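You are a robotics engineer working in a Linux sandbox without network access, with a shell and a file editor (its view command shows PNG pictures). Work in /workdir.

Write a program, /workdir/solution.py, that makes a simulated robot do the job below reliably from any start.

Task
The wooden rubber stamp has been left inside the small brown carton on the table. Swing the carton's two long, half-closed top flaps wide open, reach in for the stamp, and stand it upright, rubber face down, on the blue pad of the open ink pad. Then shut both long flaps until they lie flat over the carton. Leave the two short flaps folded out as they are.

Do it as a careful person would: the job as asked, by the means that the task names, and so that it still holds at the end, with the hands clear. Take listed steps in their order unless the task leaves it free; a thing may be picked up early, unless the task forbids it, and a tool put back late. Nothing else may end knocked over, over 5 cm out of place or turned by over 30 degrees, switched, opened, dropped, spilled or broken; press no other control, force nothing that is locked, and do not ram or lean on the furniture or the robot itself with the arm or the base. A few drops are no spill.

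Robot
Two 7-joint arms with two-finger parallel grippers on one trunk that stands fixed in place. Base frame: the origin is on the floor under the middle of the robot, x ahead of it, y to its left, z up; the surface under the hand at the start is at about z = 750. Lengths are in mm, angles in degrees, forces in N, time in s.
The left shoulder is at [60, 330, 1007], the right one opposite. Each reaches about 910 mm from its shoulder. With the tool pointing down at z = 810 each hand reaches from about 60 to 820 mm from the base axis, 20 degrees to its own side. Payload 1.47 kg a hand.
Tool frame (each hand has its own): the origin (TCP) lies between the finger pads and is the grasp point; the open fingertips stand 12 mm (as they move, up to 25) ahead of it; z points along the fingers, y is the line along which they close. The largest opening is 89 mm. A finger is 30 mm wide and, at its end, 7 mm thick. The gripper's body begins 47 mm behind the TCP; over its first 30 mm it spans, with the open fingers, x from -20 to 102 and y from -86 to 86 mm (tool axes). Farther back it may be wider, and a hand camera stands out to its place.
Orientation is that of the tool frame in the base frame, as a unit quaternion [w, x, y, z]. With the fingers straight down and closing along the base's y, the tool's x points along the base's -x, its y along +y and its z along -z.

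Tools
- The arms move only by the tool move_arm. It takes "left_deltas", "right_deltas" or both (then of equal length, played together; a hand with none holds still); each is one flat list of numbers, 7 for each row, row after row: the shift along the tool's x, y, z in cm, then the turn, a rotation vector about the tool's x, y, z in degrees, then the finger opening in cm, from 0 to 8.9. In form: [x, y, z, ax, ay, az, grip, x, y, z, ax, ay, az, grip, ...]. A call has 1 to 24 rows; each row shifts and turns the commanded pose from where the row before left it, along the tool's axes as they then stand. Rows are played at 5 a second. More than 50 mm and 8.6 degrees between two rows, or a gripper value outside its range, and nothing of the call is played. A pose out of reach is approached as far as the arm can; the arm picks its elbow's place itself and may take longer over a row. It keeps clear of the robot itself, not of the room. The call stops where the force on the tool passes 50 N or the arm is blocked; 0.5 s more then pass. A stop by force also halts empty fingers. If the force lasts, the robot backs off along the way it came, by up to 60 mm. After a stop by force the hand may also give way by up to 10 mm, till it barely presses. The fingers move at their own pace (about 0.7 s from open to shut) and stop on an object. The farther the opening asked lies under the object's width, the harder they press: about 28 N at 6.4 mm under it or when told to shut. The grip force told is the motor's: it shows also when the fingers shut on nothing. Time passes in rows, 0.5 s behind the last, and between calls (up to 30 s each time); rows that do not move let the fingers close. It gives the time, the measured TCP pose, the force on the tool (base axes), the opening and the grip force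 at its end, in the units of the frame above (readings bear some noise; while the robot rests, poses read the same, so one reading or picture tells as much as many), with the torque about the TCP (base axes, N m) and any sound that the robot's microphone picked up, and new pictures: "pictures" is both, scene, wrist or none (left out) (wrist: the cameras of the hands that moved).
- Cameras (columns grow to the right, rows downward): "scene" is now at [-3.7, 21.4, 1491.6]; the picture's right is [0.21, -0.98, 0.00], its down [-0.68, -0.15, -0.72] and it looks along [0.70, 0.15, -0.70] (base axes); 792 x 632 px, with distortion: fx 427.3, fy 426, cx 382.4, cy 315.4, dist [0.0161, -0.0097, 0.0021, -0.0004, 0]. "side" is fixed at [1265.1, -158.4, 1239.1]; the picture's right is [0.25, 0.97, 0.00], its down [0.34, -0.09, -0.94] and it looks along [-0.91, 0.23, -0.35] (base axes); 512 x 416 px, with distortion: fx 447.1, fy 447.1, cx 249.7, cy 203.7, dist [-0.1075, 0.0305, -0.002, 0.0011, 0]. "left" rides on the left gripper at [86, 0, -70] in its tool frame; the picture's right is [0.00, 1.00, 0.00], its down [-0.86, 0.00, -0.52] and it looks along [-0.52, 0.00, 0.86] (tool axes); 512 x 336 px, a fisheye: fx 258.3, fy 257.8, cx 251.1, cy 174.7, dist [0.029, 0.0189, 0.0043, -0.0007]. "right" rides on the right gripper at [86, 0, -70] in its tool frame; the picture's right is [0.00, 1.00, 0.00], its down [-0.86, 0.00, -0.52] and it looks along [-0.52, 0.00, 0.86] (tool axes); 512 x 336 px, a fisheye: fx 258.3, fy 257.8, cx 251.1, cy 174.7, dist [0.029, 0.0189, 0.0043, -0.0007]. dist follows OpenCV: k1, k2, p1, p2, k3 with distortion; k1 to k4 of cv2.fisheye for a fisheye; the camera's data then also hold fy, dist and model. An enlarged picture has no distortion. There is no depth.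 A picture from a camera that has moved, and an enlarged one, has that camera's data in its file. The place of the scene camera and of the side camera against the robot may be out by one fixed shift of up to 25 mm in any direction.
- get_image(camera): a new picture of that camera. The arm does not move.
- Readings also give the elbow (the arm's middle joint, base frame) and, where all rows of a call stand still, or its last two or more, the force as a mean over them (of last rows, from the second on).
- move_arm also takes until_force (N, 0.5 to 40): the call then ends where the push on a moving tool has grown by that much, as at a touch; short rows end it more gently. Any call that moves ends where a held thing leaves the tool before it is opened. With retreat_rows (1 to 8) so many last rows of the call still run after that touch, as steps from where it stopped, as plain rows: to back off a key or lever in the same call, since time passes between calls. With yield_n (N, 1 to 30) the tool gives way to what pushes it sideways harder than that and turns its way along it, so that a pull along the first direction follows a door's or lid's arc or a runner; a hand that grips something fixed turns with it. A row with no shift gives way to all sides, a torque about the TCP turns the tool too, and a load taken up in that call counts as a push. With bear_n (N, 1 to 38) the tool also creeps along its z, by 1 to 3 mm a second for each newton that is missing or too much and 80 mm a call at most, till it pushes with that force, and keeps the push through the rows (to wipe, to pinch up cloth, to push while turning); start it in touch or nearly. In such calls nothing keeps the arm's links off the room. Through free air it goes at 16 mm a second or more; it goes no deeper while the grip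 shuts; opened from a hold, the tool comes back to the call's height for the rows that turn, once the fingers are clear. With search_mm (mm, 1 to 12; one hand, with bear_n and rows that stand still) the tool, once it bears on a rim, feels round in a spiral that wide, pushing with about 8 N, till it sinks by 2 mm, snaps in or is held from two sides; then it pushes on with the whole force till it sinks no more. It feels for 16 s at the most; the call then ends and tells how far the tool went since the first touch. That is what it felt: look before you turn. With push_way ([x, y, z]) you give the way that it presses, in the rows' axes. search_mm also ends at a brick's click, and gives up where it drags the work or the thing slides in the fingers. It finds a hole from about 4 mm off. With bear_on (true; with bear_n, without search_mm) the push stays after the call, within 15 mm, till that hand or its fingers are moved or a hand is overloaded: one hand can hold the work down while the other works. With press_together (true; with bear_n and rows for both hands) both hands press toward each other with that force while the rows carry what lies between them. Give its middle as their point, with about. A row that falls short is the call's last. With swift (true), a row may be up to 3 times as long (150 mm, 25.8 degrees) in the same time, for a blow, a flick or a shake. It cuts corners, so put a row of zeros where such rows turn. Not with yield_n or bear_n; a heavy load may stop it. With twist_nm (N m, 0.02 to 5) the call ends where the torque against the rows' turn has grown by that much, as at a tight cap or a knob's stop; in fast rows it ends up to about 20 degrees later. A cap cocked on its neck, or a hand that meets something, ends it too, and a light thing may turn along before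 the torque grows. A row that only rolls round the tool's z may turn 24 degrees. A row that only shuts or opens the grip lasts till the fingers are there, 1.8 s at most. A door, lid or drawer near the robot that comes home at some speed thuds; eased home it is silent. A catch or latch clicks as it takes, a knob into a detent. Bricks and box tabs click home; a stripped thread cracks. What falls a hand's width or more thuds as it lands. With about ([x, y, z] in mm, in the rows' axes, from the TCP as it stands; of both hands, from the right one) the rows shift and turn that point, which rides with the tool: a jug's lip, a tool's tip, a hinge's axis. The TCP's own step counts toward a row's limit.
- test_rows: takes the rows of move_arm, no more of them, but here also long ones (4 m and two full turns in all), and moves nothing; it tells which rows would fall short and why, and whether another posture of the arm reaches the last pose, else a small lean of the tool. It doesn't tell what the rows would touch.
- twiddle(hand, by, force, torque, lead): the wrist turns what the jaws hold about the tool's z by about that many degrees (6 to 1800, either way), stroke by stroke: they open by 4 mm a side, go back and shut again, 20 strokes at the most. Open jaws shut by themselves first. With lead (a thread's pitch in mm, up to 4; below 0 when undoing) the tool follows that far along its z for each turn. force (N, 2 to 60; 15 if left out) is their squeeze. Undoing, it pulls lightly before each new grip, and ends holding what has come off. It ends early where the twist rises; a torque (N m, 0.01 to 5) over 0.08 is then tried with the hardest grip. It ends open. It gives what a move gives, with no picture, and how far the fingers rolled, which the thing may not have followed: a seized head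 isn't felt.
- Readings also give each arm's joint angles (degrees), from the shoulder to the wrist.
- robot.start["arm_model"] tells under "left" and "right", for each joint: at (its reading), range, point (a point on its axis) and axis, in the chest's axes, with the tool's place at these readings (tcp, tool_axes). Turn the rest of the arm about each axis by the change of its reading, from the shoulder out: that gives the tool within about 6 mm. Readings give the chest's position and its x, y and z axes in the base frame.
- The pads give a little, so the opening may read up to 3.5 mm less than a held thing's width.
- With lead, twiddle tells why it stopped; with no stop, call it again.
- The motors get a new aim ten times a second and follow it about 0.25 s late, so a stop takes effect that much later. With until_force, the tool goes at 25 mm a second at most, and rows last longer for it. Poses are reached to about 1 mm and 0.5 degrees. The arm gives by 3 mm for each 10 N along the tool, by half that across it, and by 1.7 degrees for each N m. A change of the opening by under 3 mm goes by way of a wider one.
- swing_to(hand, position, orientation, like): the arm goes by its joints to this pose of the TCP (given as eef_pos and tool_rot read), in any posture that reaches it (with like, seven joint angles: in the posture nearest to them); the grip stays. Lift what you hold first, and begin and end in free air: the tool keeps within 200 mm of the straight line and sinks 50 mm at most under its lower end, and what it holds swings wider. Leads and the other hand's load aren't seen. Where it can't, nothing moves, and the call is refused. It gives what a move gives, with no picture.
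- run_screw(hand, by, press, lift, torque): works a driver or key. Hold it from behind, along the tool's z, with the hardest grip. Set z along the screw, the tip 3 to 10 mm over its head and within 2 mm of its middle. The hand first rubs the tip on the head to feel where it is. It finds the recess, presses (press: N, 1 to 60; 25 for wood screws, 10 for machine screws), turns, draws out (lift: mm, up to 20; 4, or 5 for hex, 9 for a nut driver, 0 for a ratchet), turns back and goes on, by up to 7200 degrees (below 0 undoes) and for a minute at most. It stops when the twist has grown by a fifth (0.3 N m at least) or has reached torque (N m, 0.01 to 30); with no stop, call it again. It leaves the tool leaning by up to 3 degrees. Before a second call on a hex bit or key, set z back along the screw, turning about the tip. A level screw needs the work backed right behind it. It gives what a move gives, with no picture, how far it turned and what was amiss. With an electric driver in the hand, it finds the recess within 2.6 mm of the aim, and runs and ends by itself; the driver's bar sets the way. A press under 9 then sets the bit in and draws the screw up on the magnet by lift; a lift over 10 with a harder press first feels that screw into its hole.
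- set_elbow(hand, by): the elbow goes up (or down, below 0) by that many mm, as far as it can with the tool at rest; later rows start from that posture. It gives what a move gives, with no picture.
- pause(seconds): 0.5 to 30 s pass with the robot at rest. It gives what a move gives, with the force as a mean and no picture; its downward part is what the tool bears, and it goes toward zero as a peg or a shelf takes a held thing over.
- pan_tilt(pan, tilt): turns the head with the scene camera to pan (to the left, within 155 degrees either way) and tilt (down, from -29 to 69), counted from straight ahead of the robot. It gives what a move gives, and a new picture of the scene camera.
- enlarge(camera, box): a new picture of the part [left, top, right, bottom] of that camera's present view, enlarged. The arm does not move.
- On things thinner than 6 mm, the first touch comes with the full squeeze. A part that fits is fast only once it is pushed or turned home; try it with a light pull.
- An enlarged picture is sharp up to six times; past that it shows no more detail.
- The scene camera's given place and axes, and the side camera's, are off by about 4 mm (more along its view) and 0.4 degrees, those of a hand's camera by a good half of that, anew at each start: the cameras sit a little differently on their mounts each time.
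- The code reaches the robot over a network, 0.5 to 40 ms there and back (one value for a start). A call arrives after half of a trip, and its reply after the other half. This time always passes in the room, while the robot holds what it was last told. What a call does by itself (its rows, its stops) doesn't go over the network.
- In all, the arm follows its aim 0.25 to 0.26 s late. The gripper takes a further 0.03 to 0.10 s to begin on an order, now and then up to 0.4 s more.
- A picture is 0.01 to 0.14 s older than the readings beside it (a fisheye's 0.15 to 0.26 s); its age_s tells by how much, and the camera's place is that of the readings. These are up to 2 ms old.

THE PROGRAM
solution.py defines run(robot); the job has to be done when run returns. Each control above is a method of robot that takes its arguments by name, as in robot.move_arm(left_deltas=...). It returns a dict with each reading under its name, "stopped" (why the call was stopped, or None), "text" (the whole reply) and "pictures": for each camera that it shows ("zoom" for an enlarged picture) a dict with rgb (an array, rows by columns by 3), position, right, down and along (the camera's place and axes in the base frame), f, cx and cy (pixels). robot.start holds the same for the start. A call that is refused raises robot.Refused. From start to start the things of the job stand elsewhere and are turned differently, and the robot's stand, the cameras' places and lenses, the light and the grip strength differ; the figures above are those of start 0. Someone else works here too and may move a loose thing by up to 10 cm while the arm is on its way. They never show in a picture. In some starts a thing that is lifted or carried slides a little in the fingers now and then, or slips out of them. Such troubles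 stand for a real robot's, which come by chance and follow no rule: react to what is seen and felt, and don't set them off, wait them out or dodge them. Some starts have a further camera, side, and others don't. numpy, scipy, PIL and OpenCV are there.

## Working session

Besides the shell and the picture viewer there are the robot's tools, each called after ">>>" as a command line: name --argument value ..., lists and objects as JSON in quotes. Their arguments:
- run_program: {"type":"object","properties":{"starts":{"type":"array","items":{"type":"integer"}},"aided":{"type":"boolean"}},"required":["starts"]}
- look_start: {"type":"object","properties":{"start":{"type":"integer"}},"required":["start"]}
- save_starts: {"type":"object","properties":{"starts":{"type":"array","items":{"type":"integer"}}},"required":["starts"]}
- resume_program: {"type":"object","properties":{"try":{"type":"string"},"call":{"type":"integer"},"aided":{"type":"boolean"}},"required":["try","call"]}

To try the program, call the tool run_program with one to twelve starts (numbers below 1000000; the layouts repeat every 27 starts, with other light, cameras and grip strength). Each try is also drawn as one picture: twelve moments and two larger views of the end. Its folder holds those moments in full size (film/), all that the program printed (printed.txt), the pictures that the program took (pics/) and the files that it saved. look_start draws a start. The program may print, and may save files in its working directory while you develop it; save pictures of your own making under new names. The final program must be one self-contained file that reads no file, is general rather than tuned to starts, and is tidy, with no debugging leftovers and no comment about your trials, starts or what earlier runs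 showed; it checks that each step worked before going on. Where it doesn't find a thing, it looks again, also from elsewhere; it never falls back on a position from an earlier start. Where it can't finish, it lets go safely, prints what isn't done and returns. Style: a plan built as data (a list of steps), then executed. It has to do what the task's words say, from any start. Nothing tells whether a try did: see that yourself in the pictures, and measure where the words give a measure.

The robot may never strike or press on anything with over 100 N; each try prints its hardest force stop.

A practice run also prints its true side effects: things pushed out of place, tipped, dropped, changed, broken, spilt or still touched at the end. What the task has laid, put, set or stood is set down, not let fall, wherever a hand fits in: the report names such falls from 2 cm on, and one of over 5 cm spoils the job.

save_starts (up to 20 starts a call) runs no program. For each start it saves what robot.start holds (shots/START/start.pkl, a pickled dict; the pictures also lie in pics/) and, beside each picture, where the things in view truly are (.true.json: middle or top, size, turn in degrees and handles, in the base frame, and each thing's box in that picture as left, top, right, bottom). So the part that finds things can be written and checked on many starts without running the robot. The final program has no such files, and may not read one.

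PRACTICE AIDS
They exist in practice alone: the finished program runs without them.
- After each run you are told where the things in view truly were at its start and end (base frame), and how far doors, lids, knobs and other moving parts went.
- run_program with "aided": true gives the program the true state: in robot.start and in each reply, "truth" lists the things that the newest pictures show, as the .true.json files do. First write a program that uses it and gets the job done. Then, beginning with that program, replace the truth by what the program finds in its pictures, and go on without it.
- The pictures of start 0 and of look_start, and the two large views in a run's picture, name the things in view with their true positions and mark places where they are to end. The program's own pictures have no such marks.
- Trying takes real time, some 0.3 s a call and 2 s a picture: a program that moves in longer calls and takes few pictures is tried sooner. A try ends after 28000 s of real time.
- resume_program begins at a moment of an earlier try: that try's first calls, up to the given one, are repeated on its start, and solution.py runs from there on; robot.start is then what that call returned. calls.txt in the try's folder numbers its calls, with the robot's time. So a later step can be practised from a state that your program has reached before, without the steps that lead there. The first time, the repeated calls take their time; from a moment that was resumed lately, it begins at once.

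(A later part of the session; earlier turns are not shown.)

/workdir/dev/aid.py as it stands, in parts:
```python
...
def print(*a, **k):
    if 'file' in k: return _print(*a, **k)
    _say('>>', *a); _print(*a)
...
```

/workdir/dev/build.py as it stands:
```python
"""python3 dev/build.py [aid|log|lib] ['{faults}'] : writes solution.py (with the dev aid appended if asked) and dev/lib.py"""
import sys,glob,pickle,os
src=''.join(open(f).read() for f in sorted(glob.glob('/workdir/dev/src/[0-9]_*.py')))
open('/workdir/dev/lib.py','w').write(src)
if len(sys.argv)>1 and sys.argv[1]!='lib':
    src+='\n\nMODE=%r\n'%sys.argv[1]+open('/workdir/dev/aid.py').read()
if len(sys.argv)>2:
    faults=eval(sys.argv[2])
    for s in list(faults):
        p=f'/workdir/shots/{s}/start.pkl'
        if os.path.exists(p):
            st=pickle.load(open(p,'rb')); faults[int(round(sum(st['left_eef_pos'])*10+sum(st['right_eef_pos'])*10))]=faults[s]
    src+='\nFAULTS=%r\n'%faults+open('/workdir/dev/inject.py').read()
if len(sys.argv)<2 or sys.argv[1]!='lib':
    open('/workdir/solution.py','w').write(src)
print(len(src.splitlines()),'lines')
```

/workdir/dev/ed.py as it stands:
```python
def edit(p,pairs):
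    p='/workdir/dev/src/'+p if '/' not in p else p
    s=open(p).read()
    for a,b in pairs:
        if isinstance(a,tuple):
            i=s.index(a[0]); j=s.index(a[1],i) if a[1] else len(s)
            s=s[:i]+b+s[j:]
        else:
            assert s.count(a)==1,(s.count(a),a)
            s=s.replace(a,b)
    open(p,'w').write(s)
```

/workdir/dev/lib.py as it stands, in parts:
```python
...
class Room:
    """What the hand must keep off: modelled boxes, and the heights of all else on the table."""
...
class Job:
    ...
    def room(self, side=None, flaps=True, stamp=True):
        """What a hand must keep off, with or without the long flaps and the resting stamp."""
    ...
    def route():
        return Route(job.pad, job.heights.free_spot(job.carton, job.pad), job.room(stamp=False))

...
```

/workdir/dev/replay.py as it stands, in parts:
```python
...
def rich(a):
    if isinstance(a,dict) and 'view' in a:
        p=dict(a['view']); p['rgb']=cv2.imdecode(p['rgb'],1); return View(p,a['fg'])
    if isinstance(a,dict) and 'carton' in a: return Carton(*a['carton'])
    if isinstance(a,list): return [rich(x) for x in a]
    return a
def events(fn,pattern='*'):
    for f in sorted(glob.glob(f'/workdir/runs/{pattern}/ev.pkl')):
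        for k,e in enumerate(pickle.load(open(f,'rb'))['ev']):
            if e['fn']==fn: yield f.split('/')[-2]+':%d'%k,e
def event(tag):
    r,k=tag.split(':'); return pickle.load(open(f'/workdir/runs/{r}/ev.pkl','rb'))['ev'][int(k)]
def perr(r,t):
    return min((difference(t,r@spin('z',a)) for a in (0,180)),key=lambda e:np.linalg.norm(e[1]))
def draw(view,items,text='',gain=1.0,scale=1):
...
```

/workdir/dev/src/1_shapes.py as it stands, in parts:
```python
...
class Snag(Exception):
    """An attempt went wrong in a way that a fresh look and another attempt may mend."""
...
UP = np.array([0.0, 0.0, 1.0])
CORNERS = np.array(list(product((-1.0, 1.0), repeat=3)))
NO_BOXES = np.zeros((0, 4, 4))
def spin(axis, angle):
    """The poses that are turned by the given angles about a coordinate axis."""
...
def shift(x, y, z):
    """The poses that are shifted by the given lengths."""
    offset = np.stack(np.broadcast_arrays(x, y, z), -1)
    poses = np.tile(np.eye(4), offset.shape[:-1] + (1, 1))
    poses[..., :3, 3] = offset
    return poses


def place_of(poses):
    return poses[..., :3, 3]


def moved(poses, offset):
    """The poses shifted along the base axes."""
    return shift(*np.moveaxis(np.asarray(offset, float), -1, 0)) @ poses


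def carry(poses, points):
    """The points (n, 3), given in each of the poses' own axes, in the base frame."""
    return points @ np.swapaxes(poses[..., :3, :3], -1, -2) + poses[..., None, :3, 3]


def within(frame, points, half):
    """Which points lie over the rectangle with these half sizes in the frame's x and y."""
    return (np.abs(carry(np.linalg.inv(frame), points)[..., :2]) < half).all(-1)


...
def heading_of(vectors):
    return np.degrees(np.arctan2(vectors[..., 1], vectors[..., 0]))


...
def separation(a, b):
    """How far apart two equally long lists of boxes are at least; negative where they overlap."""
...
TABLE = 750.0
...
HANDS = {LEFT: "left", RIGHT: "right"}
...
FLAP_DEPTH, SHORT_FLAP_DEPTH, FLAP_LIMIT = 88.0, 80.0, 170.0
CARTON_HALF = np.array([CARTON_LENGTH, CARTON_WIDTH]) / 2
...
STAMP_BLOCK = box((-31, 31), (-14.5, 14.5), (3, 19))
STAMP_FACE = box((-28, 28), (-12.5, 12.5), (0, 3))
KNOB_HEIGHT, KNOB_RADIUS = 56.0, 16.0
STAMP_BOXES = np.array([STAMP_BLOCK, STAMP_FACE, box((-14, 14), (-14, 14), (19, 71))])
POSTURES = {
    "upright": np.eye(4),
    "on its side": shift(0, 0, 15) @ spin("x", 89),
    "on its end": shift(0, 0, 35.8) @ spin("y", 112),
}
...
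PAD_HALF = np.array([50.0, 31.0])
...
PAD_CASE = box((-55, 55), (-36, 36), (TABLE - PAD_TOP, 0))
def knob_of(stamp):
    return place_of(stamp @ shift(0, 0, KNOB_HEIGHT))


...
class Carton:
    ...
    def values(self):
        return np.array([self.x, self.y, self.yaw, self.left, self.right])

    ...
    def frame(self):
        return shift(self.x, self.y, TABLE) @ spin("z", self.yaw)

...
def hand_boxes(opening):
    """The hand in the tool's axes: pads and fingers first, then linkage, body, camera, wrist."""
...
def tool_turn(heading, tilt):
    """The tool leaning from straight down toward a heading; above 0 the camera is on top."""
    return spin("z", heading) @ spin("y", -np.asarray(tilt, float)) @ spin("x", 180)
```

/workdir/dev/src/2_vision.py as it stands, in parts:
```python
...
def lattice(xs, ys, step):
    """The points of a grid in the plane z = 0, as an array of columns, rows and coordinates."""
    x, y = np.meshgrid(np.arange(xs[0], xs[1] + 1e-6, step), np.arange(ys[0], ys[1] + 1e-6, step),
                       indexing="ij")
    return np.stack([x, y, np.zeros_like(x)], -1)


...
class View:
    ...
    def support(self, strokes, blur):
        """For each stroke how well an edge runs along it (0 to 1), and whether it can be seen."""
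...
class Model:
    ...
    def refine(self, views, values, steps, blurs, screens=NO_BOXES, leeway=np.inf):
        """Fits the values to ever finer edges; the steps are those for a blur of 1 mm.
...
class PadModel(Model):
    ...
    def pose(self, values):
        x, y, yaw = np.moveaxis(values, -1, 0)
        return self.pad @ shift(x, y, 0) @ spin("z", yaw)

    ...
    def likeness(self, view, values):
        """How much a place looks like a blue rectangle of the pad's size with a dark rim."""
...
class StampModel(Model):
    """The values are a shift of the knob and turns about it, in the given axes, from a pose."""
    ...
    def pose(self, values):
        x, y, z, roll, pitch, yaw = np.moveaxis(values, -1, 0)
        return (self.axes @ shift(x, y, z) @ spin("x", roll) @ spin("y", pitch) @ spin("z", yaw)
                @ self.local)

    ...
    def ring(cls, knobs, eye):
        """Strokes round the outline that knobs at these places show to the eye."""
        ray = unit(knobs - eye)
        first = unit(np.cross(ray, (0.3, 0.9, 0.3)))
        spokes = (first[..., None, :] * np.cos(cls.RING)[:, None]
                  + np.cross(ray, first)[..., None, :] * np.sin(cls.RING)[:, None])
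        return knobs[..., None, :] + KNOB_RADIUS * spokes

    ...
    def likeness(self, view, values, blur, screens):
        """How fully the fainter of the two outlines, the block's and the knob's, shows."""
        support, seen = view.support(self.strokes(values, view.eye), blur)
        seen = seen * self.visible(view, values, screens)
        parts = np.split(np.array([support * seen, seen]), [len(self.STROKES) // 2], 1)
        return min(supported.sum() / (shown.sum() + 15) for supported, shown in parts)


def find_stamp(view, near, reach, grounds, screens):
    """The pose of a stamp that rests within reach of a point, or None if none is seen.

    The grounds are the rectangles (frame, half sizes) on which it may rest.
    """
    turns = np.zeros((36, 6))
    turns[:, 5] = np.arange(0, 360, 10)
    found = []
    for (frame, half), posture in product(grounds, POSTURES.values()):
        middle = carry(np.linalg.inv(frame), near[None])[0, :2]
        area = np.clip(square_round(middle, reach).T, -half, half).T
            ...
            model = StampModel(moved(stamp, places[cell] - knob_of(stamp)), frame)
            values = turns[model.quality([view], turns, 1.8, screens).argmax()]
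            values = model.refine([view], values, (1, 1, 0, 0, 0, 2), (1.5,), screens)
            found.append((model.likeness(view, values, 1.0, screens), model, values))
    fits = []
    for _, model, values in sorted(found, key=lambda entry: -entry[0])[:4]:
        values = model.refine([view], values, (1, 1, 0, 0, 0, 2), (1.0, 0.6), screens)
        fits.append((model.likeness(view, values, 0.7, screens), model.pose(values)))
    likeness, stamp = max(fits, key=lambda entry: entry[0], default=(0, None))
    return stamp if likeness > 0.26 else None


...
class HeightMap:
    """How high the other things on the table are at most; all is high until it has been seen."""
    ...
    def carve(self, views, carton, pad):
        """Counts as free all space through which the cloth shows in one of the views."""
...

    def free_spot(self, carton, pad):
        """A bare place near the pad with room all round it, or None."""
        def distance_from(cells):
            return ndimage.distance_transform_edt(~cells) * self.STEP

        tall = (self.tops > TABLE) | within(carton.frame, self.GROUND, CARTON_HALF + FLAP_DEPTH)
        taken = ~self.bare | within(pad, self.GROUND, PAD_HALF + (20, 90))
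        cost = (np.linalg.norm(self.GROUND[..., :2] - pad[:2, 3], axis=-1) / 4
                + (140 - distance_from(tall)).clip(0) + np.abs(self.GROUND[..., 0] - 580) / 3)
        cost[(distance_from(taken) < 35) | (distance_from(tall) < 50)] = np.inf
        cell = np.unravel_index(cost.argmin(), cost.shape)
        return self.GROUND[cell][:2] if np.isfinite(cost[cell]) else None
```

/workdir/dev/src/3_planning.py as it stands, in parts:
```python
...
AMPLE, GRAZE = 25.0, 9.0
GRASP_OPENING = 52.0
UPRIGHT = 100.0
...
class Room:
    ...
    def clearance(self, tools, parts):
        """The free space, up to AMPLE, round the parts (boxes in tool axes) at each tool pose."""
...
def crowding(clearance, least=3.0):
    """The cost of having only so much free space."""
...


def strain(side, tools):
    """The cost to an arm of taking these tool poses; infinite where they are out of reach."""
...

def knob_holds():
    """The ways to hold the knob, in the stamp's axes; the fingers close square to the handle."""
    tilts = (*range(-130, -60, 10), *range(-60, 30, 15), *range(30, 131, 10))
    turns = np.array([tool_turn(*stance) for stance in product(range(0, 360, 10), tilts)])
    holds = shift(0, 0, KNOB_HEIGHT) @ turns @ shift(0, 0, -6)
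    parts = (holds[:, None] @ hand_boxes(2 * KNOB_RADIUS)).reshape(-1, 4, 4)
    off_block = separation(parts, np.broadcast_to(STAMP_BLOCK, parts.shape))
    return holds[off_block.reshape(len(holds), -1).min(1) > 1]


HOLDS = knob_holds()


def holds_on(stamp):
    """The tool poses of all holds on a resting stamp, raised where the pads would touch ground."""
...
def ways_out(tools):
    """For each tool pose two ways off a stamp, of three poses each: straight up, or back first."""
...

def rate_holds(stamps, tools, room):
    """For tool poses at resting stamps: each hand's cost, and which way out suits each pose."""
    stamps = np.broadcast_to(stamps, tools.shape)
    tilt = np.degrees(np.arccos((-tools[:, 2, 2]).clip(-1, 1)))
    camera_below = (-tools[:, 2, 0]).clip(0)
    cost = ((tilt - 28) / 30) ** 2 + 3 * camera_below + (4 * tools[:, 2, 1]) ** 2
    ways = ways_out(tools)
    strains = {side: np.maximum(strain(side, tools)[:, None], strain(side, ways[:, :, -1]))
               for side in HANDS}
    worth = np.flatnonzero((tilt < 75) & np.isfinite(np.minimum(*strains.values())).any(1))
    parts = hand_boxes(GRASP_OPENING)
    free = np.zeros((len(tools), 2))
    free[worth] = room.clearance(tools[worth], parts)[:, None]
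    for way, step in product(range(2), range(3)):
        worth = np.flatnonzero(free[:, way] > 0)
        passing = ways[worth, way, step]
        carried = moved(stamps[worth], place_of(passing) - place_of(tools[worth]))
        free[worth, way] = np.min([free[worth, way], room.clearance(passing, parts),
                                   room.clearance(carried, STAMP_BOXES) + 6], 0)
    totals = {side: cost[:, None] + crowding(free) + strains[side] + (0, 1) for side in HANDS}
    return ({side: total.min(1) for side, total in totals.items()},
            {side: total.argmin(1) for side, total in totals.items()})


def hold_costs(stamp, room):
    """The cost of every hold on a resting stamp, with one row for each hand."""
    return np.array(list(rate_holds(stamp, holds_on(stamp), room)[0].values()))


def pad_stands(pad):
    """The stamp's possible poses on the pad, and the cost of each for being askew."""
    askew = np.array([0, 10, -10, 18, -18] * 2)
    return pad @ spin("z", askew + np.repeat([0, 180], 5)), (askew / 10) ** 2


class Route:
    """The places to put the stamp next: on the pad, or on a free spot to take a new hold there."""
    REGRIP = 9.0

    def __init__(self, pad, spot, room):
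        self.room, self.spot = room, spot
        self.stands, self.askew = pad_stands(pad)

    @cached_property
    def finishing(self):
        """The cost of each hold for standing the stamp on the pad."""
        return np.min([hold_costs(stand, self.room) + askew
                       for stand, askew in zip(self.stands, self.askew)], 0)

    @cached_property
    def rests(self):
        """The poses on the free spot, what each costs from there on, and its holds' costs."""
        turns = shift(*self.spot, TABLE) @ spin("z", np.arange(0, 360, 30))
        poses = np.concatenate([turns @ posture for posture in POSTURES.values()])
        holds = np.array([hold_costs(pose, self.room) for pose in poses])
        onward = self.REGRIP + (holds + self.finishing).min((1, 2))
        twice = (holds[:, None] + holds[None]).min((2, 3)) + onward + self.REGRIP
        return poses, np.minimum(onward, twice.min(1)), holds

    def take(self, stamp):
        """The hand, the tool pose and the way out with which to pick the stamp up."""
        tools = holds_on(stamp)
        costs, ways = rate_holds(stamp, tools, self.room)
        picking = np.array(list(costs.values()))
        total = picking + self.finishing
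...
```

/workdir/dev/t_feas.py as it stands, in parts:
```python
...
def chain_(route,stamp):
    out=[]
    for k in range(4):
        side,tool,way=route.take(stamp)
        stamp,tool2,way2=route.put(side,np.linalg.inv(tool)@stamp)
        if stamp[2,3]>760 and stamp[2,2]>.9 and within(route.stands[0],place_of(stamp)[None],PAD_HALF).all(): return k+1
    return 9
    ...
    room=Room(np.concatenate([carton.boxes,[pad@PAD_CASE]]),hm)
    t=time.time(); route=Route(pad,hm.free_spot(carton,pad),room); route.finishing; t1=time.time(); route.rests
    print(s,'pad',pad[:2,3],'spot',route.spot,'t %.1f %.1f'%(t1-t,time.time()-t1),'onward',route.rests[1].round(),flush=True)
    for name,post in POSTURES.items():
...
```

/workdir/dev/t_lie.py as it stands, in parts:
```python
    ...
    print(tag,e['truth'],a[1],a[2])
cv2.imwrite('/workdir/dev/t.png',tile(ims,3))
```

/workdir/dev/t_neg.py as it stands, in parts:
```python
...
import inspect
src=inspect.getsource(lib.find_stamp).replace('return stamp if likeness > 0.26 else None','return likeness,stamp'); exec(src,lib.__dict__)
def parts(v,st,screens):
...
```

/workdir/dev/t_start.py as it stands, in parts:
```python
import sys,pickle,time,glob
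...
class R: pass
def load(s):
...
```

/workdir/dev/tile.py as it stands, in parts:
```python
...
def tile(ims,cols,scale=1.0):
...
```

```bash
cd /workdir/dev; cat > t_one.py <<'E'
from replay import *
import inspect
src=inspect.getsource(lib.find_stamp).replace('return stamp if likeness > 0.26 else None','return likeness,stamp'); exec(src,lib.__dict__)
ims=[]
for tag in sys.argv[1:]:
    e=event(tag); a=rich(e['args']); v=a[0]; a[3]=[(f,h+16*(f[2,3]>800)) for f,h in a[3]]
    q,st=lib.find_stamp(*a)
    m=StampModel(st); val=m.refine([v],np.zeros(6),(1,1,0,1.5,1.5,2),(1.0,0.6),a[4],leeway=np.array([99,99,99,5,5,99]))
    print(tag,q,m.likeness(v,val,0.7,a[4]),val,perr(st,e['truth']),perr(m.pose(val),e['truth']))
    im=draw(v,[(StampModel(e['truth']),np.zeros(6),(0,255,0),NO_BOXES),(StampModel(st),np.zeros(6),(0,0,255),a[4])],tag); ims.append(cv2.resize(im,(500,int(500*im.shape[0]/im.shape[1]))))
cv2.imwrite('/workdir/dev/t.png',tile(ims,3))
E
python3 t_one.py 016_start4:14 016_start0:9 016_start5:13 016_start1:22 016_start1:16 016_start1:24
```

```text
016_start4:14 0.24538193237375566 0.2652234946508555 [ 0.   0.6  0.   0.9  1.  -0.5] (array([ 3.9, -0.5, -1. ]), array([-1. ,  0.9,  0. ])) (array([ 3.5, -0.2, -2.3]), array([-2.3,  0.4, -0.1]))
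016_start0:9 0.28343877383378163 0.30265815680244623 [ 0.  -0.8  0.   1.1 -0.2  0. ] (array([1.2, 0.8, 0. ]), array([ 0. ,  0. , -1.1])) (array([1.5, 1.1, 0. ]), array([ 0.2,  1.1, -1.1]))
016_start5:13 0.29059185953279376 0.3736747718637731 [-1.8 -0.8  0.   1.2 -1.7  1.7] (array([3.1, 3.8, 0. ]), array([ 0. ,  0. , -0.2])) (array([3. , 4.2, 0. ]), array([1.7, 1.2, 1.5]))
016_start1:22 0.2757885974574589 0.35875852045390183 [ 0.   0.2  0.  -2.6  3.1  6.4] (array([0. , 5.6, 1.4]), array([ -2.6,   5.9, -15.1])) (array([-4.5,  3.1,  0.9]), array([-5.7,  1.9, -9.5]))
016_start1:16 0.2684984282130528 0.27355039385654434 [-0.4 -0.4  0.  -2.1 -2.3 -1.6] (array([ 46. , -36.7,  27. ]), array([ 84. , -80.5,  52.1])) (array([ 44.2, -37.8,  29.8]), array([ 84.9, -84.2,  50.7]))
016_start1:24 0.27102129352530896 0.27087840580129474 [ 0.2  0.4  0.  -0.6  0.   0.5] (array([1.8, 4.8, 1.2]), array([-1.8,  6.2, -0.9])) (array([1.9, 4.6, 1. ]), array([-1.8,  5.6, -0.4]))
```

View /workdir/dev/t.png

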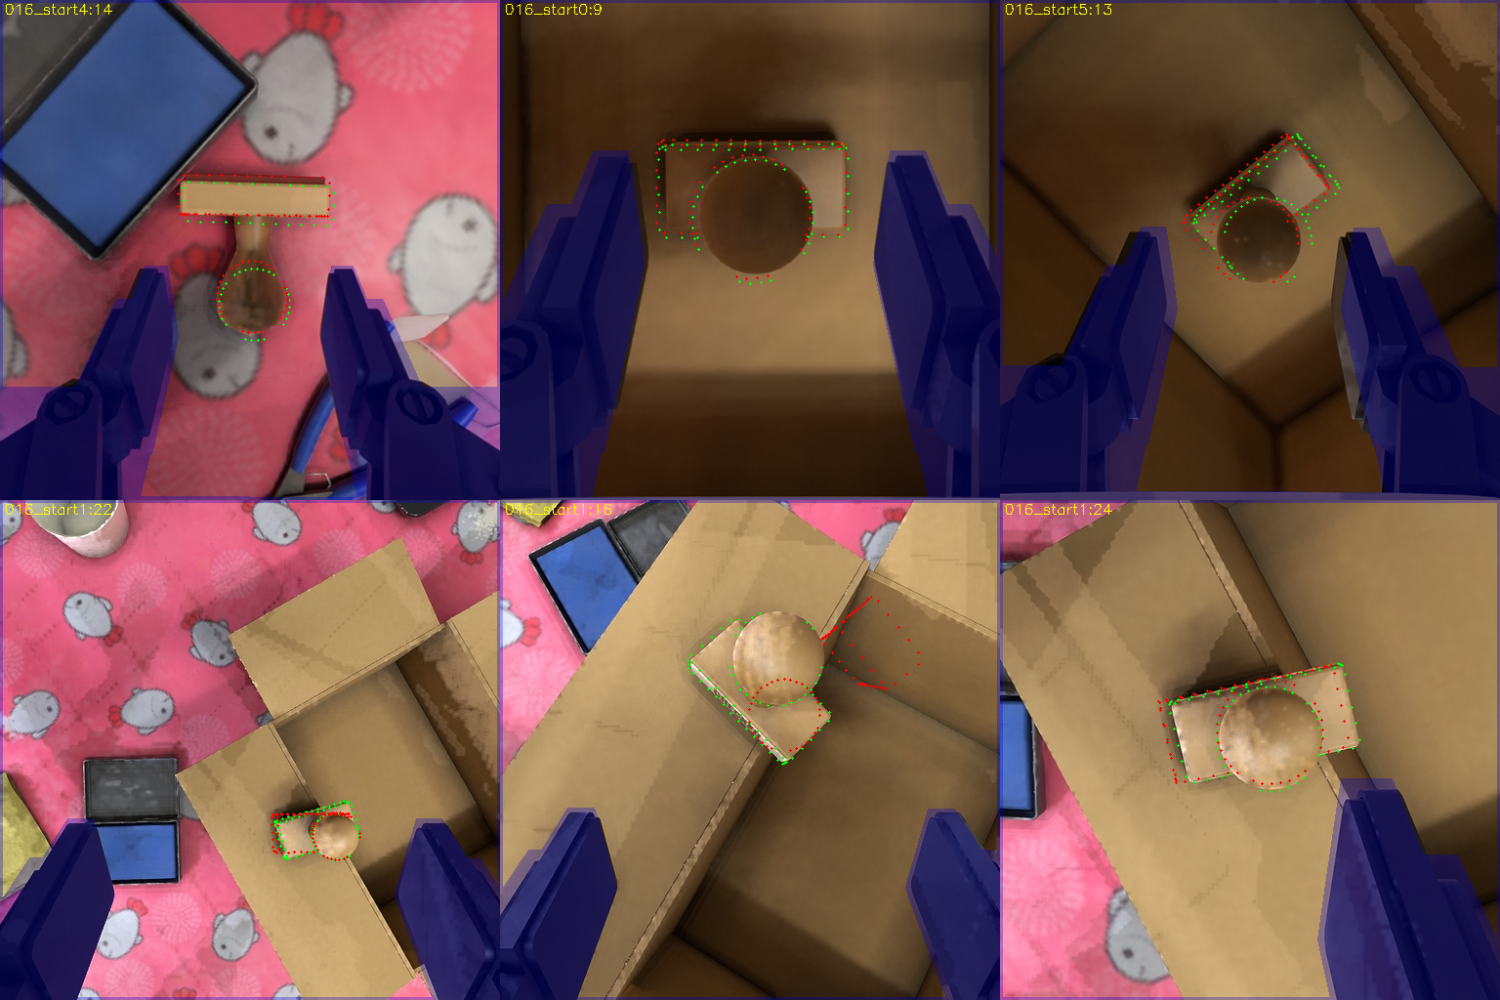

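```bash
cd /workdir/dev; cat > t_rad.py <<'E'
from replay import *
res=[];R=[14.5,15,15.5,16,16.5]
for i,(tag,e) in enumerate(events('find_stamp','01[1236]*')):
    if e['truth'] is None or e['result'] is None or np.linalg.norm(knob_of(e['truth'])-knob_of(e['result']))>6: continue
    if tag.startswith('016_start') and int(tag.split(':')[1])>16: continue
    a=rich(e['args']); v=a[0]; row=[]
    pl=knob_of(e['result'])+lattice((-3,3),(-3,3),0.4).reshape(-1,3)
    for r in R:
        lib.KNOB_RADIUS=r; s,seen=v.support(StampModel.ring(pl,v.eye),0.5); row.append((s*seen).mean(-1).max())
    lib.KNOB_RADIUS=16
    m=StampModel(e['result']); val=m.refine([v],np.zeros(6),(1,1,1,0,0,2),(1.0,0.6),a[4])
    res.append([np.linalg.norm(knob_of(e['result'])-v.eye),*row,val[2]])
res=np.array(res); np.set_printoptions(precision=2)
for lo,hi in ((0,220),(220,300),(300,999)):
    m=(res[:,0]>lo)&(res[:,0]<=hi); print(lo,hi,m.sum(),res[m,1:].mean(0),res[m,1:].min(0))
E
python3 t_rad.py
```

```text
0 220 24 [ 0.63  0.75  0.76  0.69  0.52 -4.98] [ 0.45  0.5   0.53  0.46  0.42 -9.72]
220 300 80 [ 0.56  0.62  0.68  0.65  0.53 -3.64] [  0.38   0.43   0.55   0.52   0.4  -14.32]
300 999 2 [ 0.46  0.5   0.55  0.58  0.55 -0.34] [ 0.43  0.46  0.53  0.57  0.49 -1.24]
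```

```bash
cd /workdir/dev; python3 - <<'E'
from ed import edit
edit('1_shapes.py',[('KNOB_HEIGHT, KNOB_RADIUS = 56.0, 16.0','KNOB_HEIGHT, KNOB_RADIUS = 56.0, 15.5')])
edit('2_vision.py',[('''    """The pose of a stamp that rests within reach of a point, or None if none is seen.
''','''    """The likeness and the pose of what looks most like a resting stamp within reach of a point.
'''),
('''    likeness, stamp = max(fits, key=lambda entry: entry[0], default=(0, None))
    return stamp if likeness > 0.26 else None
''','''    return max(fits, key=lambda entry: entry[0], default=(0, None))
''')])
edit('3_planning.py',[('GRASP_OPENING = 52.0','GRASP_OPENING = 48.0'),
(('def knob_holds','HOLDS = knob_holds()'),'''def knob_holds():
    """The ways to hold the knob, in the stamp's axes, that keep the hand off the block."""
    tilts = (*range(-130, -60, 10), *range(-60, 30, 15), *range(30, 131, 10))
    heading, skew, tilt = np.transpose(list(product(range(0, 360, 10), (0, 15, -15), tilts)))
    holds = (shift(0, 0, KNOB_HEIGHT) @ spin("z", heading) @ spin("x", skew) @ tool_turn(0, tilt)
             @ shift(0, 0, -6))
    parts = (holds[:, None] @ hand_boxes(2 * KNOB_RADIUS)).reshape(-1, 4, 4)
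    off_block = separation(parts, np.broadcast_to(STAMP_BLOCK, parts.shape))
    return holds[off_block.reshape(len(holds), -1).min(1) > 1]


'''),
(('def rate_holds',None),'''def rate_holds(stamps, tools, room):
    """For tool poses at resting stamps: the costs, by hand, pose and way out."""
    stamps, ways = np.broadcast_to(stamps, tools.shape), ways_out(tools)
    tilt = np.degrees(np.arccos((-tools[:, 2, 2]).clip(-1, 1)))
    camera_below = (-tools[:, 2, 0]).clip(0)
    awkward = ((tilt - 28) / 30) ** 2 + 3 * camera_below + (6 * tools[:, 2, 1]) ** 2
    costs = np.array([np.maximum(strain(side, tools)[:, None], strain(side, ways[:, :, -1]))
                      for side in HANDS]) + awkward[:, None] + (0, 1)
    worth = np.flatnonzero((tilt < 75) & np.isfinite(costs).any((0, 2)))
    parts = hand_boxes(GRASP_OPENING)
    free = np.zeros((len(tools), 2))
    free[worth] = room.clearance(tools[worth], parts)[:, None]
    for way, step in product(range(2), range(3)):
        worth = np.flatnonzero(free[:, way] > 0)
        passing = ways[worth, way, step]
        carried = moved(stamps[worth], place_of(passing) - place_of(tools[worth]))
        free[worth, way] = np.min([free[worth, way], room.clearance(passing, parts),
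                                   room.clearance(carried, STAMP_BOXES) + 6], 0)
    return costs + crowding(free)


def stands_on(pad):
    """The stamp's possible poses on the pad, and the cost of each for being askew."""
    askew = np.array([0, 10, -10, 18, -18] * 2)
    return pad @ spin("z", askew + np.repeat([0, 180], 5)), (askew / 10) ** 2


class Route:
    """The places to put the stamp next: on the pad, or on a free spot to take a new hold there.

    A hold's onward cost is that of the cheapest place and of all that must follow from there.
    """
    REGRIP, SAG = 9.0, 4.0

    def __init__(self, pad, spot, room):
        self.room, self.spot, self.stands = room, spot, stands_on(pad)

    def placing(self, holds, stamps, onward):
        """The costs of putting the stamp into these poses, by hand, hold, pose and way in."""
        stamps = moved(stamps, self.SAG * UP)
        return np.stack([rate_holds(stamp, stamp @ holds, self.room) + cost
                         for stamp, cost in zip(stamps, onward)], 2)

    def options(self, stamp, places, most):
        """Some of the holds on a resting stamp, with their costs by hand, hold and way out."""
        tools = holds_on(stamp)
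        costs = rate_holds(stamp, tools, self.room)
        usable = np.argsort(costs.min((0, 2)))[:min(most, np.isfinite(costs).any((0, 2)).sum())]
        onward = self.placing(np.linalg.inv(stamp) @ tools[usable], *places).min((2, 3))
        return tools[usable], costs[:, usable] + onward[..., None]

    @cached_property
    def places(self):
        """The poses on the pad and on the free spot, and what each costs from there on."""
        places = self.stands
        for posture in POSTURES.values() if self.spot is not None else ():
            rests = shift(*self.spot, TABLE) @ spin("z", np.arange(0, 360, 30)) @ posture
            onward = [self.options(rest, places, 40)[1].min(initial=np.inf) for rest in rests]
            places = [np.concatenate(both) for both in zip(places, (rests, np.add(onward, self.REGRIP)))]
        return places

    def take(self, stamp):
        """The hand, the tool pose and the way out with which to pick the stamp up."""
        tools, costs = self.options(stamp, self.stands, 400)
        if costs.min(initial=np.inf) > 2 * self.REGRIP:
            tools, costs = self.options(stamp, self.places, 400)
        if not np.isfinite(costs).any():
            raise Snag("no hand has room to take the stamp to the pad")
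        hand, hold, way = np.unravel_index(costs.argmin(), costs.shape)
        return list(HANDS)[hand], tools[hold], ways_out(tools)[hold, way]

    def put(self, side, held):
        """The stamp's pose, the tool pose and the way in for a stamp held so in the tool's axes."""
        hand, hold = list(HANDS).index(side), np.linalg.inv(held)[None]
        places = self.stands
        if self.placing(hold, *places)[hand].min() > 1.5 * self.REGRIP:
            places = self.places
        costs = self.placing(hold, *places)[hand, 0]
        if not np.isfinite(costs).any():
            raise Snag("there is no room to put the stamp down as it is held")
        place, way = np.unravel_index(costs.argmin(), costs.shape)
        tools = places[0][place] @ hold
        return places[0][place], tools[0], ways_out(tools)[0, way]

''')])
E
python3 build.py lib; sed -i 's/t=time.time(); route=Route(pad,hm.free_spot(carton,pad),room); route.finishing; t1=time.time(); route.rests/t=time.time(); route=Route(pad,hm.free_spot(carton,pad),room); route.take(carton.frame@shift(0,0,4)@spin("z",-90)); t1=time.time(); route.places/; s/route.rests\[1\]/route.places[1][10:]/; s/route.stands\[0\]/pad/' t_feas.py; cd ..; (timeout 500 python3 dev/t_feas.py in 0 1 > /tmp/a.txt &  timeout 500 python3 dev/t_feas.py out 0 2 > /tmp/b.txt; wait); cat /tmp/a.txt /tmp/b.txt
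```

```text
1560 lines
2266
0 pad [663. 356.] spot [580. 250.] t 1.1 57.9 onward [ 9.  9. 10. 10. 10.  9.  9.  9. 10. 10. 10.  9. inf 28. 27. 28. 27. 17. 21. inf 24. 16. 15. 18. inf inf inf inf inf inf 20. 18. 23. inf inf inf]
   upright [ 0 25  0  0  0] 
   on its side [10  0 15  0  0] (-66 11 h147) (29 39 h52) (-31 30 h65) (-19 39 h2) (-46 1 h-175) (43 19 h45) (-14 35 h74) (-5 37 h171) (-54 31 h42) (-37 11 h117)
   on its end [15  0 10  0  0] (-41 41 h106) (-72 -22 h-110) (45 12 h-4) (-8 -31 h-129) (28 -41 h-10) (63 13 h6) (-50 -34 h-133) (12 24 h171) (-21 -44 h-157) (10 9 h90) (-61 35 h-165) (-18 -33 h-117)
1 pad [680. 250.] spot [550. 330.] t 1.2 57.5 onward [10.  9.  9.  9.  9. 10. 10.  9.  9.  9.  9. 10. 16. 15. 16. 18. 16. 15. 17. inf inf 18. 17. 18. inf inf inf inf inf inf 36. 26. 30. inf inf inf]
2266
0 pad [663. 356.] spot [580. 250.] t 1.1 59.8 onward [ 9.  9. 10. 10. 10.  9.  9.  9. 10. 10. 10.  9. inf 28. 27. 28. 27. 17. 21. inf 24. 16. 15. 18. inf inf inf inf inf inf 20. 18. 23. inf inf inf]
   upright [ 2 23  0  0  0] (19 120 h0) (3 107 h0)
   on its side [ 7 12  6  0  0] (17 177 h47) (8 140 h-100) (-12 143 h-14) (4 118 h-139) (34 199 h48) (-1 198 h23) (27 162 h32)
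   on its end [ 7 14  4  0  0] (17 155 h-149) (76 167 h16) (41 392 h70) (-100 120 h172) (-17 157 h179) (37 200 h44) (-10 147 h140)
2 pad [511. 247.] spot [590. 360.] t 1.2 56.9 onward [10. 10.  9.  9. 10. 10. 10. 10.  9.  9. 10. 10. 19. 21. 28. inf 27. 25. 28. inf inf inf 16. 18. inf inf inf inf inf inf inf 18. inf 20. 21. inf]
   upright [ 1 24  0  0  0] (-31 123 h0)
```

```bash
cd /workdir; cat > dev/t_dbg.py <<'E'
from t_start import *
s=0
cams,carton,pad=load(s)
views=[v for k,v in cams.first.items() if k!='side']
hm=HeightMap(); hm.carve(views,carton,pad); carton=replace(carton,left=167,right=167)
room=Room(np.concatenate([carton.boxes,[pad@PAD_CASE]]),hm)
def desc(t):
    a=t[:3,2]; return 'h%d t%d%s roll%d'%(heading_of(t[:3,0]+a),np.degrees(np.arccos(-a[2])),'' if t[2,0]>=0 else 'b',np.degrees(np.arcsin(t[2,1])))
for x,y,h in ((-46,1,-175),(43,19,45),(-37,11,117),(-66,11,147)):
    st=carton.frame@shift(0,0,4)@spin('z',h+90)@POSTURES['on its side']; st=moved(st,(np.array([carton.x+x,carton.y+y,0])-knob_of(st))*(1,1,0))
    print(x,y,heading_of(st[:3,2]))
    tools=holds_on(st); c=rate_holds(st,tools,room).min(2); cl=room.clearance(tools,hand_boxes(48))
    print(np.isfinite(c).sum(1))
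    for k in np.argsort(-cl)[:6]: print('  ',desc(tools[k]),cl[k].round(1),c[:,k],strain(1,tools[k]).round(1),strain(-1,tools[k]).round(1))
E
python3 dev/t_dbg.py
```

```text
-46 1 -175.0
[0 9]
   h4 t0b roll0 5.7 [inf 3.3] 2.6 0.1
   h4 t10b roll0 5.6 [inf 4.1] inf 0.1
   h20 t0b roll0 5.6 [inf 3.3] 2.9 0.0
   h-10 t0b roll0 5.6 [inf 3.5] 2.4 0.2
   h20 t10b roll0 5.6 [inf 4.2] inf 0.0
   h-10 t10b roll0 5.6 [inf 3.9] inf 0.2
43 19 45.0
[ 0 10]
   h44 t20 roll0 5.6 [inf 2.6] inf 0.1
   h30 t20 roll0 5.5 [inf 2.5] inf 0.0
   h-150 t20b roll0 5.5 [inf 8.8] inf 5.2
   h30 t30 roll0 5.4 [inf 2.5] 4.3 0.0
   h-151 t30b roll0 5.4 [inf 9.3] 5.5 5.2
   h59 t20 roll0 4.5 [inf 3.2] inf 0.3
-37 11 117.0
[0 1]
   h-58 t10b roll9 4.0 [inf 7.2] inf 1.3
   h-47 t0b roll0 2.9 [inf inf] 2.4 0.9
   h131 t20 roll0 2.0 [inf inf] inf 2.4
   h117 t20 roll0 1.9 [inf inf] inf 1.8
   h136 t25 roll-9 1.9 [inf inf] inf 4.1
   h121 t23 roll-9 1.7 [inf inf] inf 2.2
-66 11 147.00000000000003
[0 9]
   h-33 t10b roll0 5.6 [inf 3.8] inf 0.5
   h-17 t10b roll0 5.6 [inf 3.6] inf 0.3
   h-33 t20b roll0 5.6 [inf 4.3] inf 0.5
   h-17 t20b roll0 5.5 [inf 5.1] inf 0.3
   h161 t30 roll0 5.4 [inf inf] inf 5.6
   h-16 t30b roll0 5.4 [inf inf] inf 2.2
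```

```bash
cd /workdir/dev; python3 - <<'E'
from ed import edit
edit('3_planning.py',[(('def stands_on',None),'''def hold_costs(stamp, room):
    """The costs of the holds on a resting stamp, by hand and hold."""
    return rate_holds(stamp, holds_on(stamp), room).min(2)


class Route:
    """The places to put the stamp next: on the pad, or on a free spot to take a new hold there."""
    REGRIP, SAG = 9.0, 4.0
    ASKEW = np.array([0, 10, -10, 18, -18] * 2)

    def __init__(self, pad, spots, room):
        self.room, self.spots = room, spots
        self.stands = pad @ spin("z", self.ASKEW + np.repeat([0, 180], 5))
        self.blemishes = (self.ASKEW / 10) ** 2

    @cached_property
    def finishing(self):
        """The costs of standing the stamp on the pad, by hand and hold."""
        return np.min([hold_costs(stand, self.room) + blemish
                       for stand, blemish in zip(self.stands, self.blemishes)], 0)

    @cached_property
    def detours(self):
        """The poses on free spots, the cost from each on, and the cost from each hold on."""
        rests = np.array([shift(*spot, TABLE) @ spin("z", yaw) @ posture for spot, yaw, posture
                          in product(self.spots, range(0, 360, 45), POSTURES.values())])
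        costs, from_hold = np.array([hold_costs(rest, self.room) for rest in rests]), self.finishing
        for _ in range(3):
            from_rest = self.REGRIP + (costs + from_hold).min((1, 2))
            from_hold = np.minimum(from_hold, (costs + from_rest[:, None, None]).min(0))
        return rests, from_rest, from_hold

    def take(self, stamp):
        """The hand, the tool pose and the way out with which to pick the stamp up."""
        tools = holds_on(stamp)
        picking = rate_holds(stamp, tools, self.room)
        costs = picking + self.finishing[..., None]
        if self.spots and costs.min() > picking.min() + self.REGRIP:
            costs = picking + self.detours[2][..., None]
        if not np.isfinite(costs).any():
            raise Snag("no hand has room to take the stamp to the pad")
        hand, hold, way = np.unravel_index(costs.argmin(), costs.shape)
        return list(HANDS)[hand], tools[hold], ways_out(tools)[hold, way]

    def put(self, side, held):
        """The stamp's pose and the way in, for a stamp that is held so in the tool's axes."""
        def best_of(stamps, onward):
            aloft = moved(stamps, self.SAG * UP)
            tools = aloft @ np.linalg.inv(held)
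            costs = rate_holds(aloft, tools, self.room)[list(HANDS).index(side)] + onward[:, None]
            place, way = np.unravel_index(costs.argmin(), costs.shape)
            return costs.min(), stamps[place], ways_out(tools)[place, way]

        options = [best_of(self.stands, self.blemishes)]
        if self.spots and options[0][0] > self.REGRIP:
            options.append(best_of(*self.detours[:2]))
        cost, stamp, way = min(options, key=lambda option: option[0])
        if not np.isfinite(cost):
            raise Snag("there is no room to put the stamp down as it is held")
        return stamp, way

''')])
edit('2_vision.py',[(('    def free_spot(self',None),'''    def free_spots(self, carton, pad):
        """Bare places with room all round: by the pad, in front, and on the carton's far side."""
        def distance_from(cells):
            return ndimage.distance_transform_edt(~cells) * self.STEP

        tall = (self.tops > TABLE) | within(carton.frame, self.GROUND, CARTON_HALF + FLAP_DEPTH)
        taken = ~self.bare | within(pad, self.GROUND, PAD_HALF + (20, 90))
        free = (distance_from(taken) >= 35) & (distance_from(tall) >= 50)
        places, cramped = self.GROUND[free][:, :2], (140 - distance_from(tall)[free]).clip(0)
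        aims = [(580, pad[1, 3]), (400, 0), (520, 2 * carton.y - pad[1, 3])] if free.any() else []
        return [places[(cramped + np.linalg.norm(places - aim, axis=-1) / 2).argmin()]
                for aim in aims]

''')])
edit('/workdir/dev/t_feas.py',[('stamp,tool2,way2=route.put','stamp,way2=route.put'),('hm.free_spot(','hm.free_spots('),('route.places\n','route.detours\n'),('route.places[1][10:].round()','np.isfinite(route.detours[1]).reshape(3,8,3).sum(1).tolist()'),('route.spot,','np.array(route.spots).tolist(),')])
E
python3 build.py lib; cd ..; (timeout 500 python3 dev/t_feas.py in 0 1 2 > /tmp/a.txt &  timeout 500 python3 dev/t_feas.py out 0 2 4 > /tmp/b.txt; wait); cat /tmp/a.txt /tmp/b.txt
```

```text
1557 lines
2266
0 pad [663. 356.] spot [[570.0, 260.0], [360.0, 0.0], [520.0, -540.0]] t 3.5 19.8 onward [[8, 8, 8], [8, 8, 7], [8, 8, 8]]
   upright [ 0 25  0  0  0] 
   on its side [ 4  0 21  0  0] (-31 30 h65) (-19 39 h2) (-5 37 h171) (-54 31 h42)
   on its end [13  0 12  0  0] (-41 41 h106) (-72 -22 h-110) (-8 -31 h-129) (28 -41 h-10) (63 13 h6) (-50 -34 h-133) (12 24 h171) (-21 -44 h-157) (10 9 h90) (-61 35 h-165) (-18 -33 h-117) (38 10 h48)
1 pad [680. 250.] spot [[530.0, 300.0], [310.0, 0.0], [520.0, -350.0]] t 3.7 19.3 onward [[8, 8, 8], [8, 8, 6], [8, 8, 8]]
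   upright [ 0 25  0  0  0] 
   on its side [ 2  1 22  0  0] (49 -26 h-73) (44 -24 h97)
   on its end [17  0  8  0  0] (-23 25 h171) (26 -38 h-66) (17 21 h103) (-20 -56 h-127) (12 4 h78) (71 -14 h61) (48 21 h33) (-45 -29 h-114) (25 -4 h-105) (25 26 h93) (63 3 h37) (12 -22 h-102)
2 pad [511. 247.] spot [[600.0, 320.0], [320.0, 0.0], [520.0, -430.0]] t 5.7 19.4 onward [[8, 6, 7], [8, 8, 6], [8, 8, 8]]
   upright [ 0 25  0  0  0] 
   on its side [ 3  2 20  0  0] (7 9 h88) (23 -25 h-96) (-70 -47 h-127)
   on its end [17  0  8  0  0] (-37 57 h155) (1 -55 h-86) (21 18 h102) (26 33 h78) (-20 34 h78) (-33 40 h171) (-30 38 h133) (-6 -30 h-72) (-12 26 h132) (-21 33 h157) (-28 -58 h-54) (-11 11 h87)
2266
0 pad [663. 356.] spot [[570.0, 260.0], [360.0, 0.0], [520.0, -540.0]] t 4.0 21.2 onward [[8, 8, 8], [8, 8, 7], [8, 8, 8]]
   upright [ 2 23  0  0  0] (19 120 h0) (3 107 h0)
   on its side [ 7 12  6  0  0] (17 177 h47) (8 140 h-100) (-12 143 h-14) (4 118 h-139) (34 199 h48) (-1 198 h23) (27 162 h32)
   on its end [ 7 14  4  0  0] (17 155 h-149) (76 167 h16) (41 392 h70) (-100 120 h172) (-17 157 h179) (37 200 h44) (-10 147 h140)
2 pad [511. 247.] spot [[600.0, 320.0], [320.0, 0.0], [520.0, -430.0]] t 5.8 19.4 onward [[8, 6, 7], [8, 8, 6], [8, 8, 8]]
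   upright [ 1 24  0  0  0] (-31 123 h0)
   on its side [9 9 7 0 0] (-67 115 h-160) (-42 113 h-61) (-2 179 h-33) (-96 110 h-104) (-42 109 h-159) (25 141 h-43) (-64 108 h-84) (7 188 h-11) (-43 165 h111)
   on its end [13  9  3  0  0] (-12 127 h166) (-32 137 h-61) (-113 193 h-89) (-6 141 h-17) (-89 143 h-156) (-74 165 h-16) (-36 177 h-106) (-47 167 h14) (-44 177 h-41) (-92 198 h-65) (46 153 h-14) (1 211 h-68)
4 pad [623. 218.] spot [[460.0, 240.0], [360.0, 0.0], [530.0, -410.0]] t 4.5 21.2 onward [[8, 8, 8], [8, 8, 7], [8, 8, 8]]
   upright [ 4 21  0  0  0] (-69 119 h0) (-56 125 h0) (-10 112 h0) (-13 123 h0)
   on its side [15  8  2  0  0] (-34 158 h174) (-7 160 h-149) (-84 113 h-138) (-29 120 h-161) (-42 165 h54) (20 170 h-1) (-19 160 h-146) (-26 147 h-172) (-37 149 h-163) (31 121 h-93) (-19 208 h17) (42 127 h-87)
   on its end [16  7  2  0  0] (4 232 h158) (-8 136 h-7) (-37 160 h119) (-6 190 h13) (17 137 h-68) (34 185 h57) (-23 157 h12) (-24 141 h177) (-36 163 h-116) (-7 129 h-66) (38 117 h-89) (-31 160 h-117)
```

```bash
cd /workdir; grep -n "free_spot\|route\b\|route()\|stamp_in\|find_stamp" dev/src/*.py; cat > dev/t_padmove.py <<'E'
from t_start import *
rng=np.random.default_rng(int(sys.argv[1]))
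for s in list(map(int,sys.argv[2:])):
    cams,carton,pad=load(s)
    views=[v for k,v in cams.first.items() if k!='side']
    hm=HeightMap(); hm.carve(views,carton,pad); carton=replace(carton,left=167,right=167)
    out=[]
    for a in (-90,-50,-130):
        p=moved(pad,100*spin('z',a)[:3,0])
        if within(carton.frame,carry(p@PAD_CASE,CORNERS),CARTON_HALF+5).any(): out.append('overlap'); continue
        r=[]
        for c in (carton,replace(carton,left=72,right=72)):
            room=Room(np.concatenate([c.boxes,[p@PAD_CASE]]),hm)
            r.append(min(hold_costs(p@spin('z',t),room).min() for t in (0,180)))
        out.append('y%d:%.0f/%.0f'%(p[1,3]-carton.y,*r))
    print(s,out,flush=True)
E
(timeout 500 python3 dev/t_padmove.py 1 $(seq 0 13) > /tmp/a.txt &  timeout 500 python3 dev/t_padmove.py 2 $(seq 14 26) > /tmp/b.txt; wait); cat /tmp/a.txt /tmp/b.txt
```

```text
dev/src/2_vision.py:388:def find_stamp(view, near, reach, grounds, screens):
dev/src/2_vision.py:461:    def free_spots(self, carton, pad):
dev/src/5_steps.py:142:    def stamp_in(self, view, near, reach):
dev/src/5_steps.py:146:        return find_stamp(view, near, reach, grounds, self.carton.boxes)
dev/src/5_steps.py:166:                self.stamp = self.stamp_in(view, lead, reach)
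dev/src/5_steps.py:253:def pick_stamp(job, route):
dev/src/5_steps.py:257:        stamp = job.stamp_in(view, knob_of(job.stamp), 20)
dev/src/5_steps.py:263:    side, tool, way = route.take(job.stamp)
dev/src/5_steps.py:312:    def route():
dev/src/5_steps.py:313:        return Route(job.pad, job.heights.free_spot(job.carton, job.pad), job.room(stamp=False))
dev/src/5_steps.py:316:        pick_stamp(job, route())
dev/src/5_steps.py:319:    stamp, tool, way = route().put(side, job.held)
dev/src/5_steps.py:354:    spot = job.heights.free_spot(job.carton, job.pad)
0 ['y346:0/0', 'y369:0/0', 'y369:0/0']
1 ['y190:2/0', 'y213:1/0', 'y213:1/0']
2 ['y237:0/0', 'y260:0/0', 'y260:1/1']
3 ['overlap', 'y140:5/1', 'overlap']
4 ['y208:1/0', 'y231:0/0', 'y231:0/0']
5 ['y307:0/0', 'y330:0/0', 'y330:0/0']
6 ['y188:2/0', 'y211:1/0', 'y211:1/0']
7 ['overlap', 'y167:3/0', 'y167:3/0']
8 ['y371:5/5', 'y394:inf/inf', 'y394:inf/inf']
9 ['overlap', 'y98:9/5', 'overlap']
10 ['y169:0/0', 'y192:0/0', 'y192:2/0']
11 ['y329:0/0', 'y352:0/0', 'y352:0/0']
12 ['y178:3/0', 'y201:2/0', 'y201:0/0']
13 ['y291:0/0', 'y314:0/0', 'y314:0/0']
14 ['y196:2/0', 'y219:1/0', 'y219:0/0']
15 ['overlap', 'overlap', 'overlap']
16 ['overlap', 'overlap', 'overlap']
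17 ['overlap', 'y157:3/0', 'y157:3/0']
18 ['overlap', 'y169:3/0', 'y169:0/0']
19 ['y361:0/0', 'y384:0/0', 'y384:0/0']
20 ['y211:1/0', 'y234:1/1', 'y234:0/0']
21 ['overlap', 'overlap', 'overlap']
22 ['y177:3/0', 'y200:2/0', 'y200:2/0']
23 ['y264:0/0', 'y287:0/0', 'y287:0/0']
24 ['y205:1/0', 'y228:0/0', 'y228:0/0']
25 ['y90:4/3', 'overlap', 'y113:0/0']
26 ['overlap', 'y155:3/0', 'y155:4/0']
```

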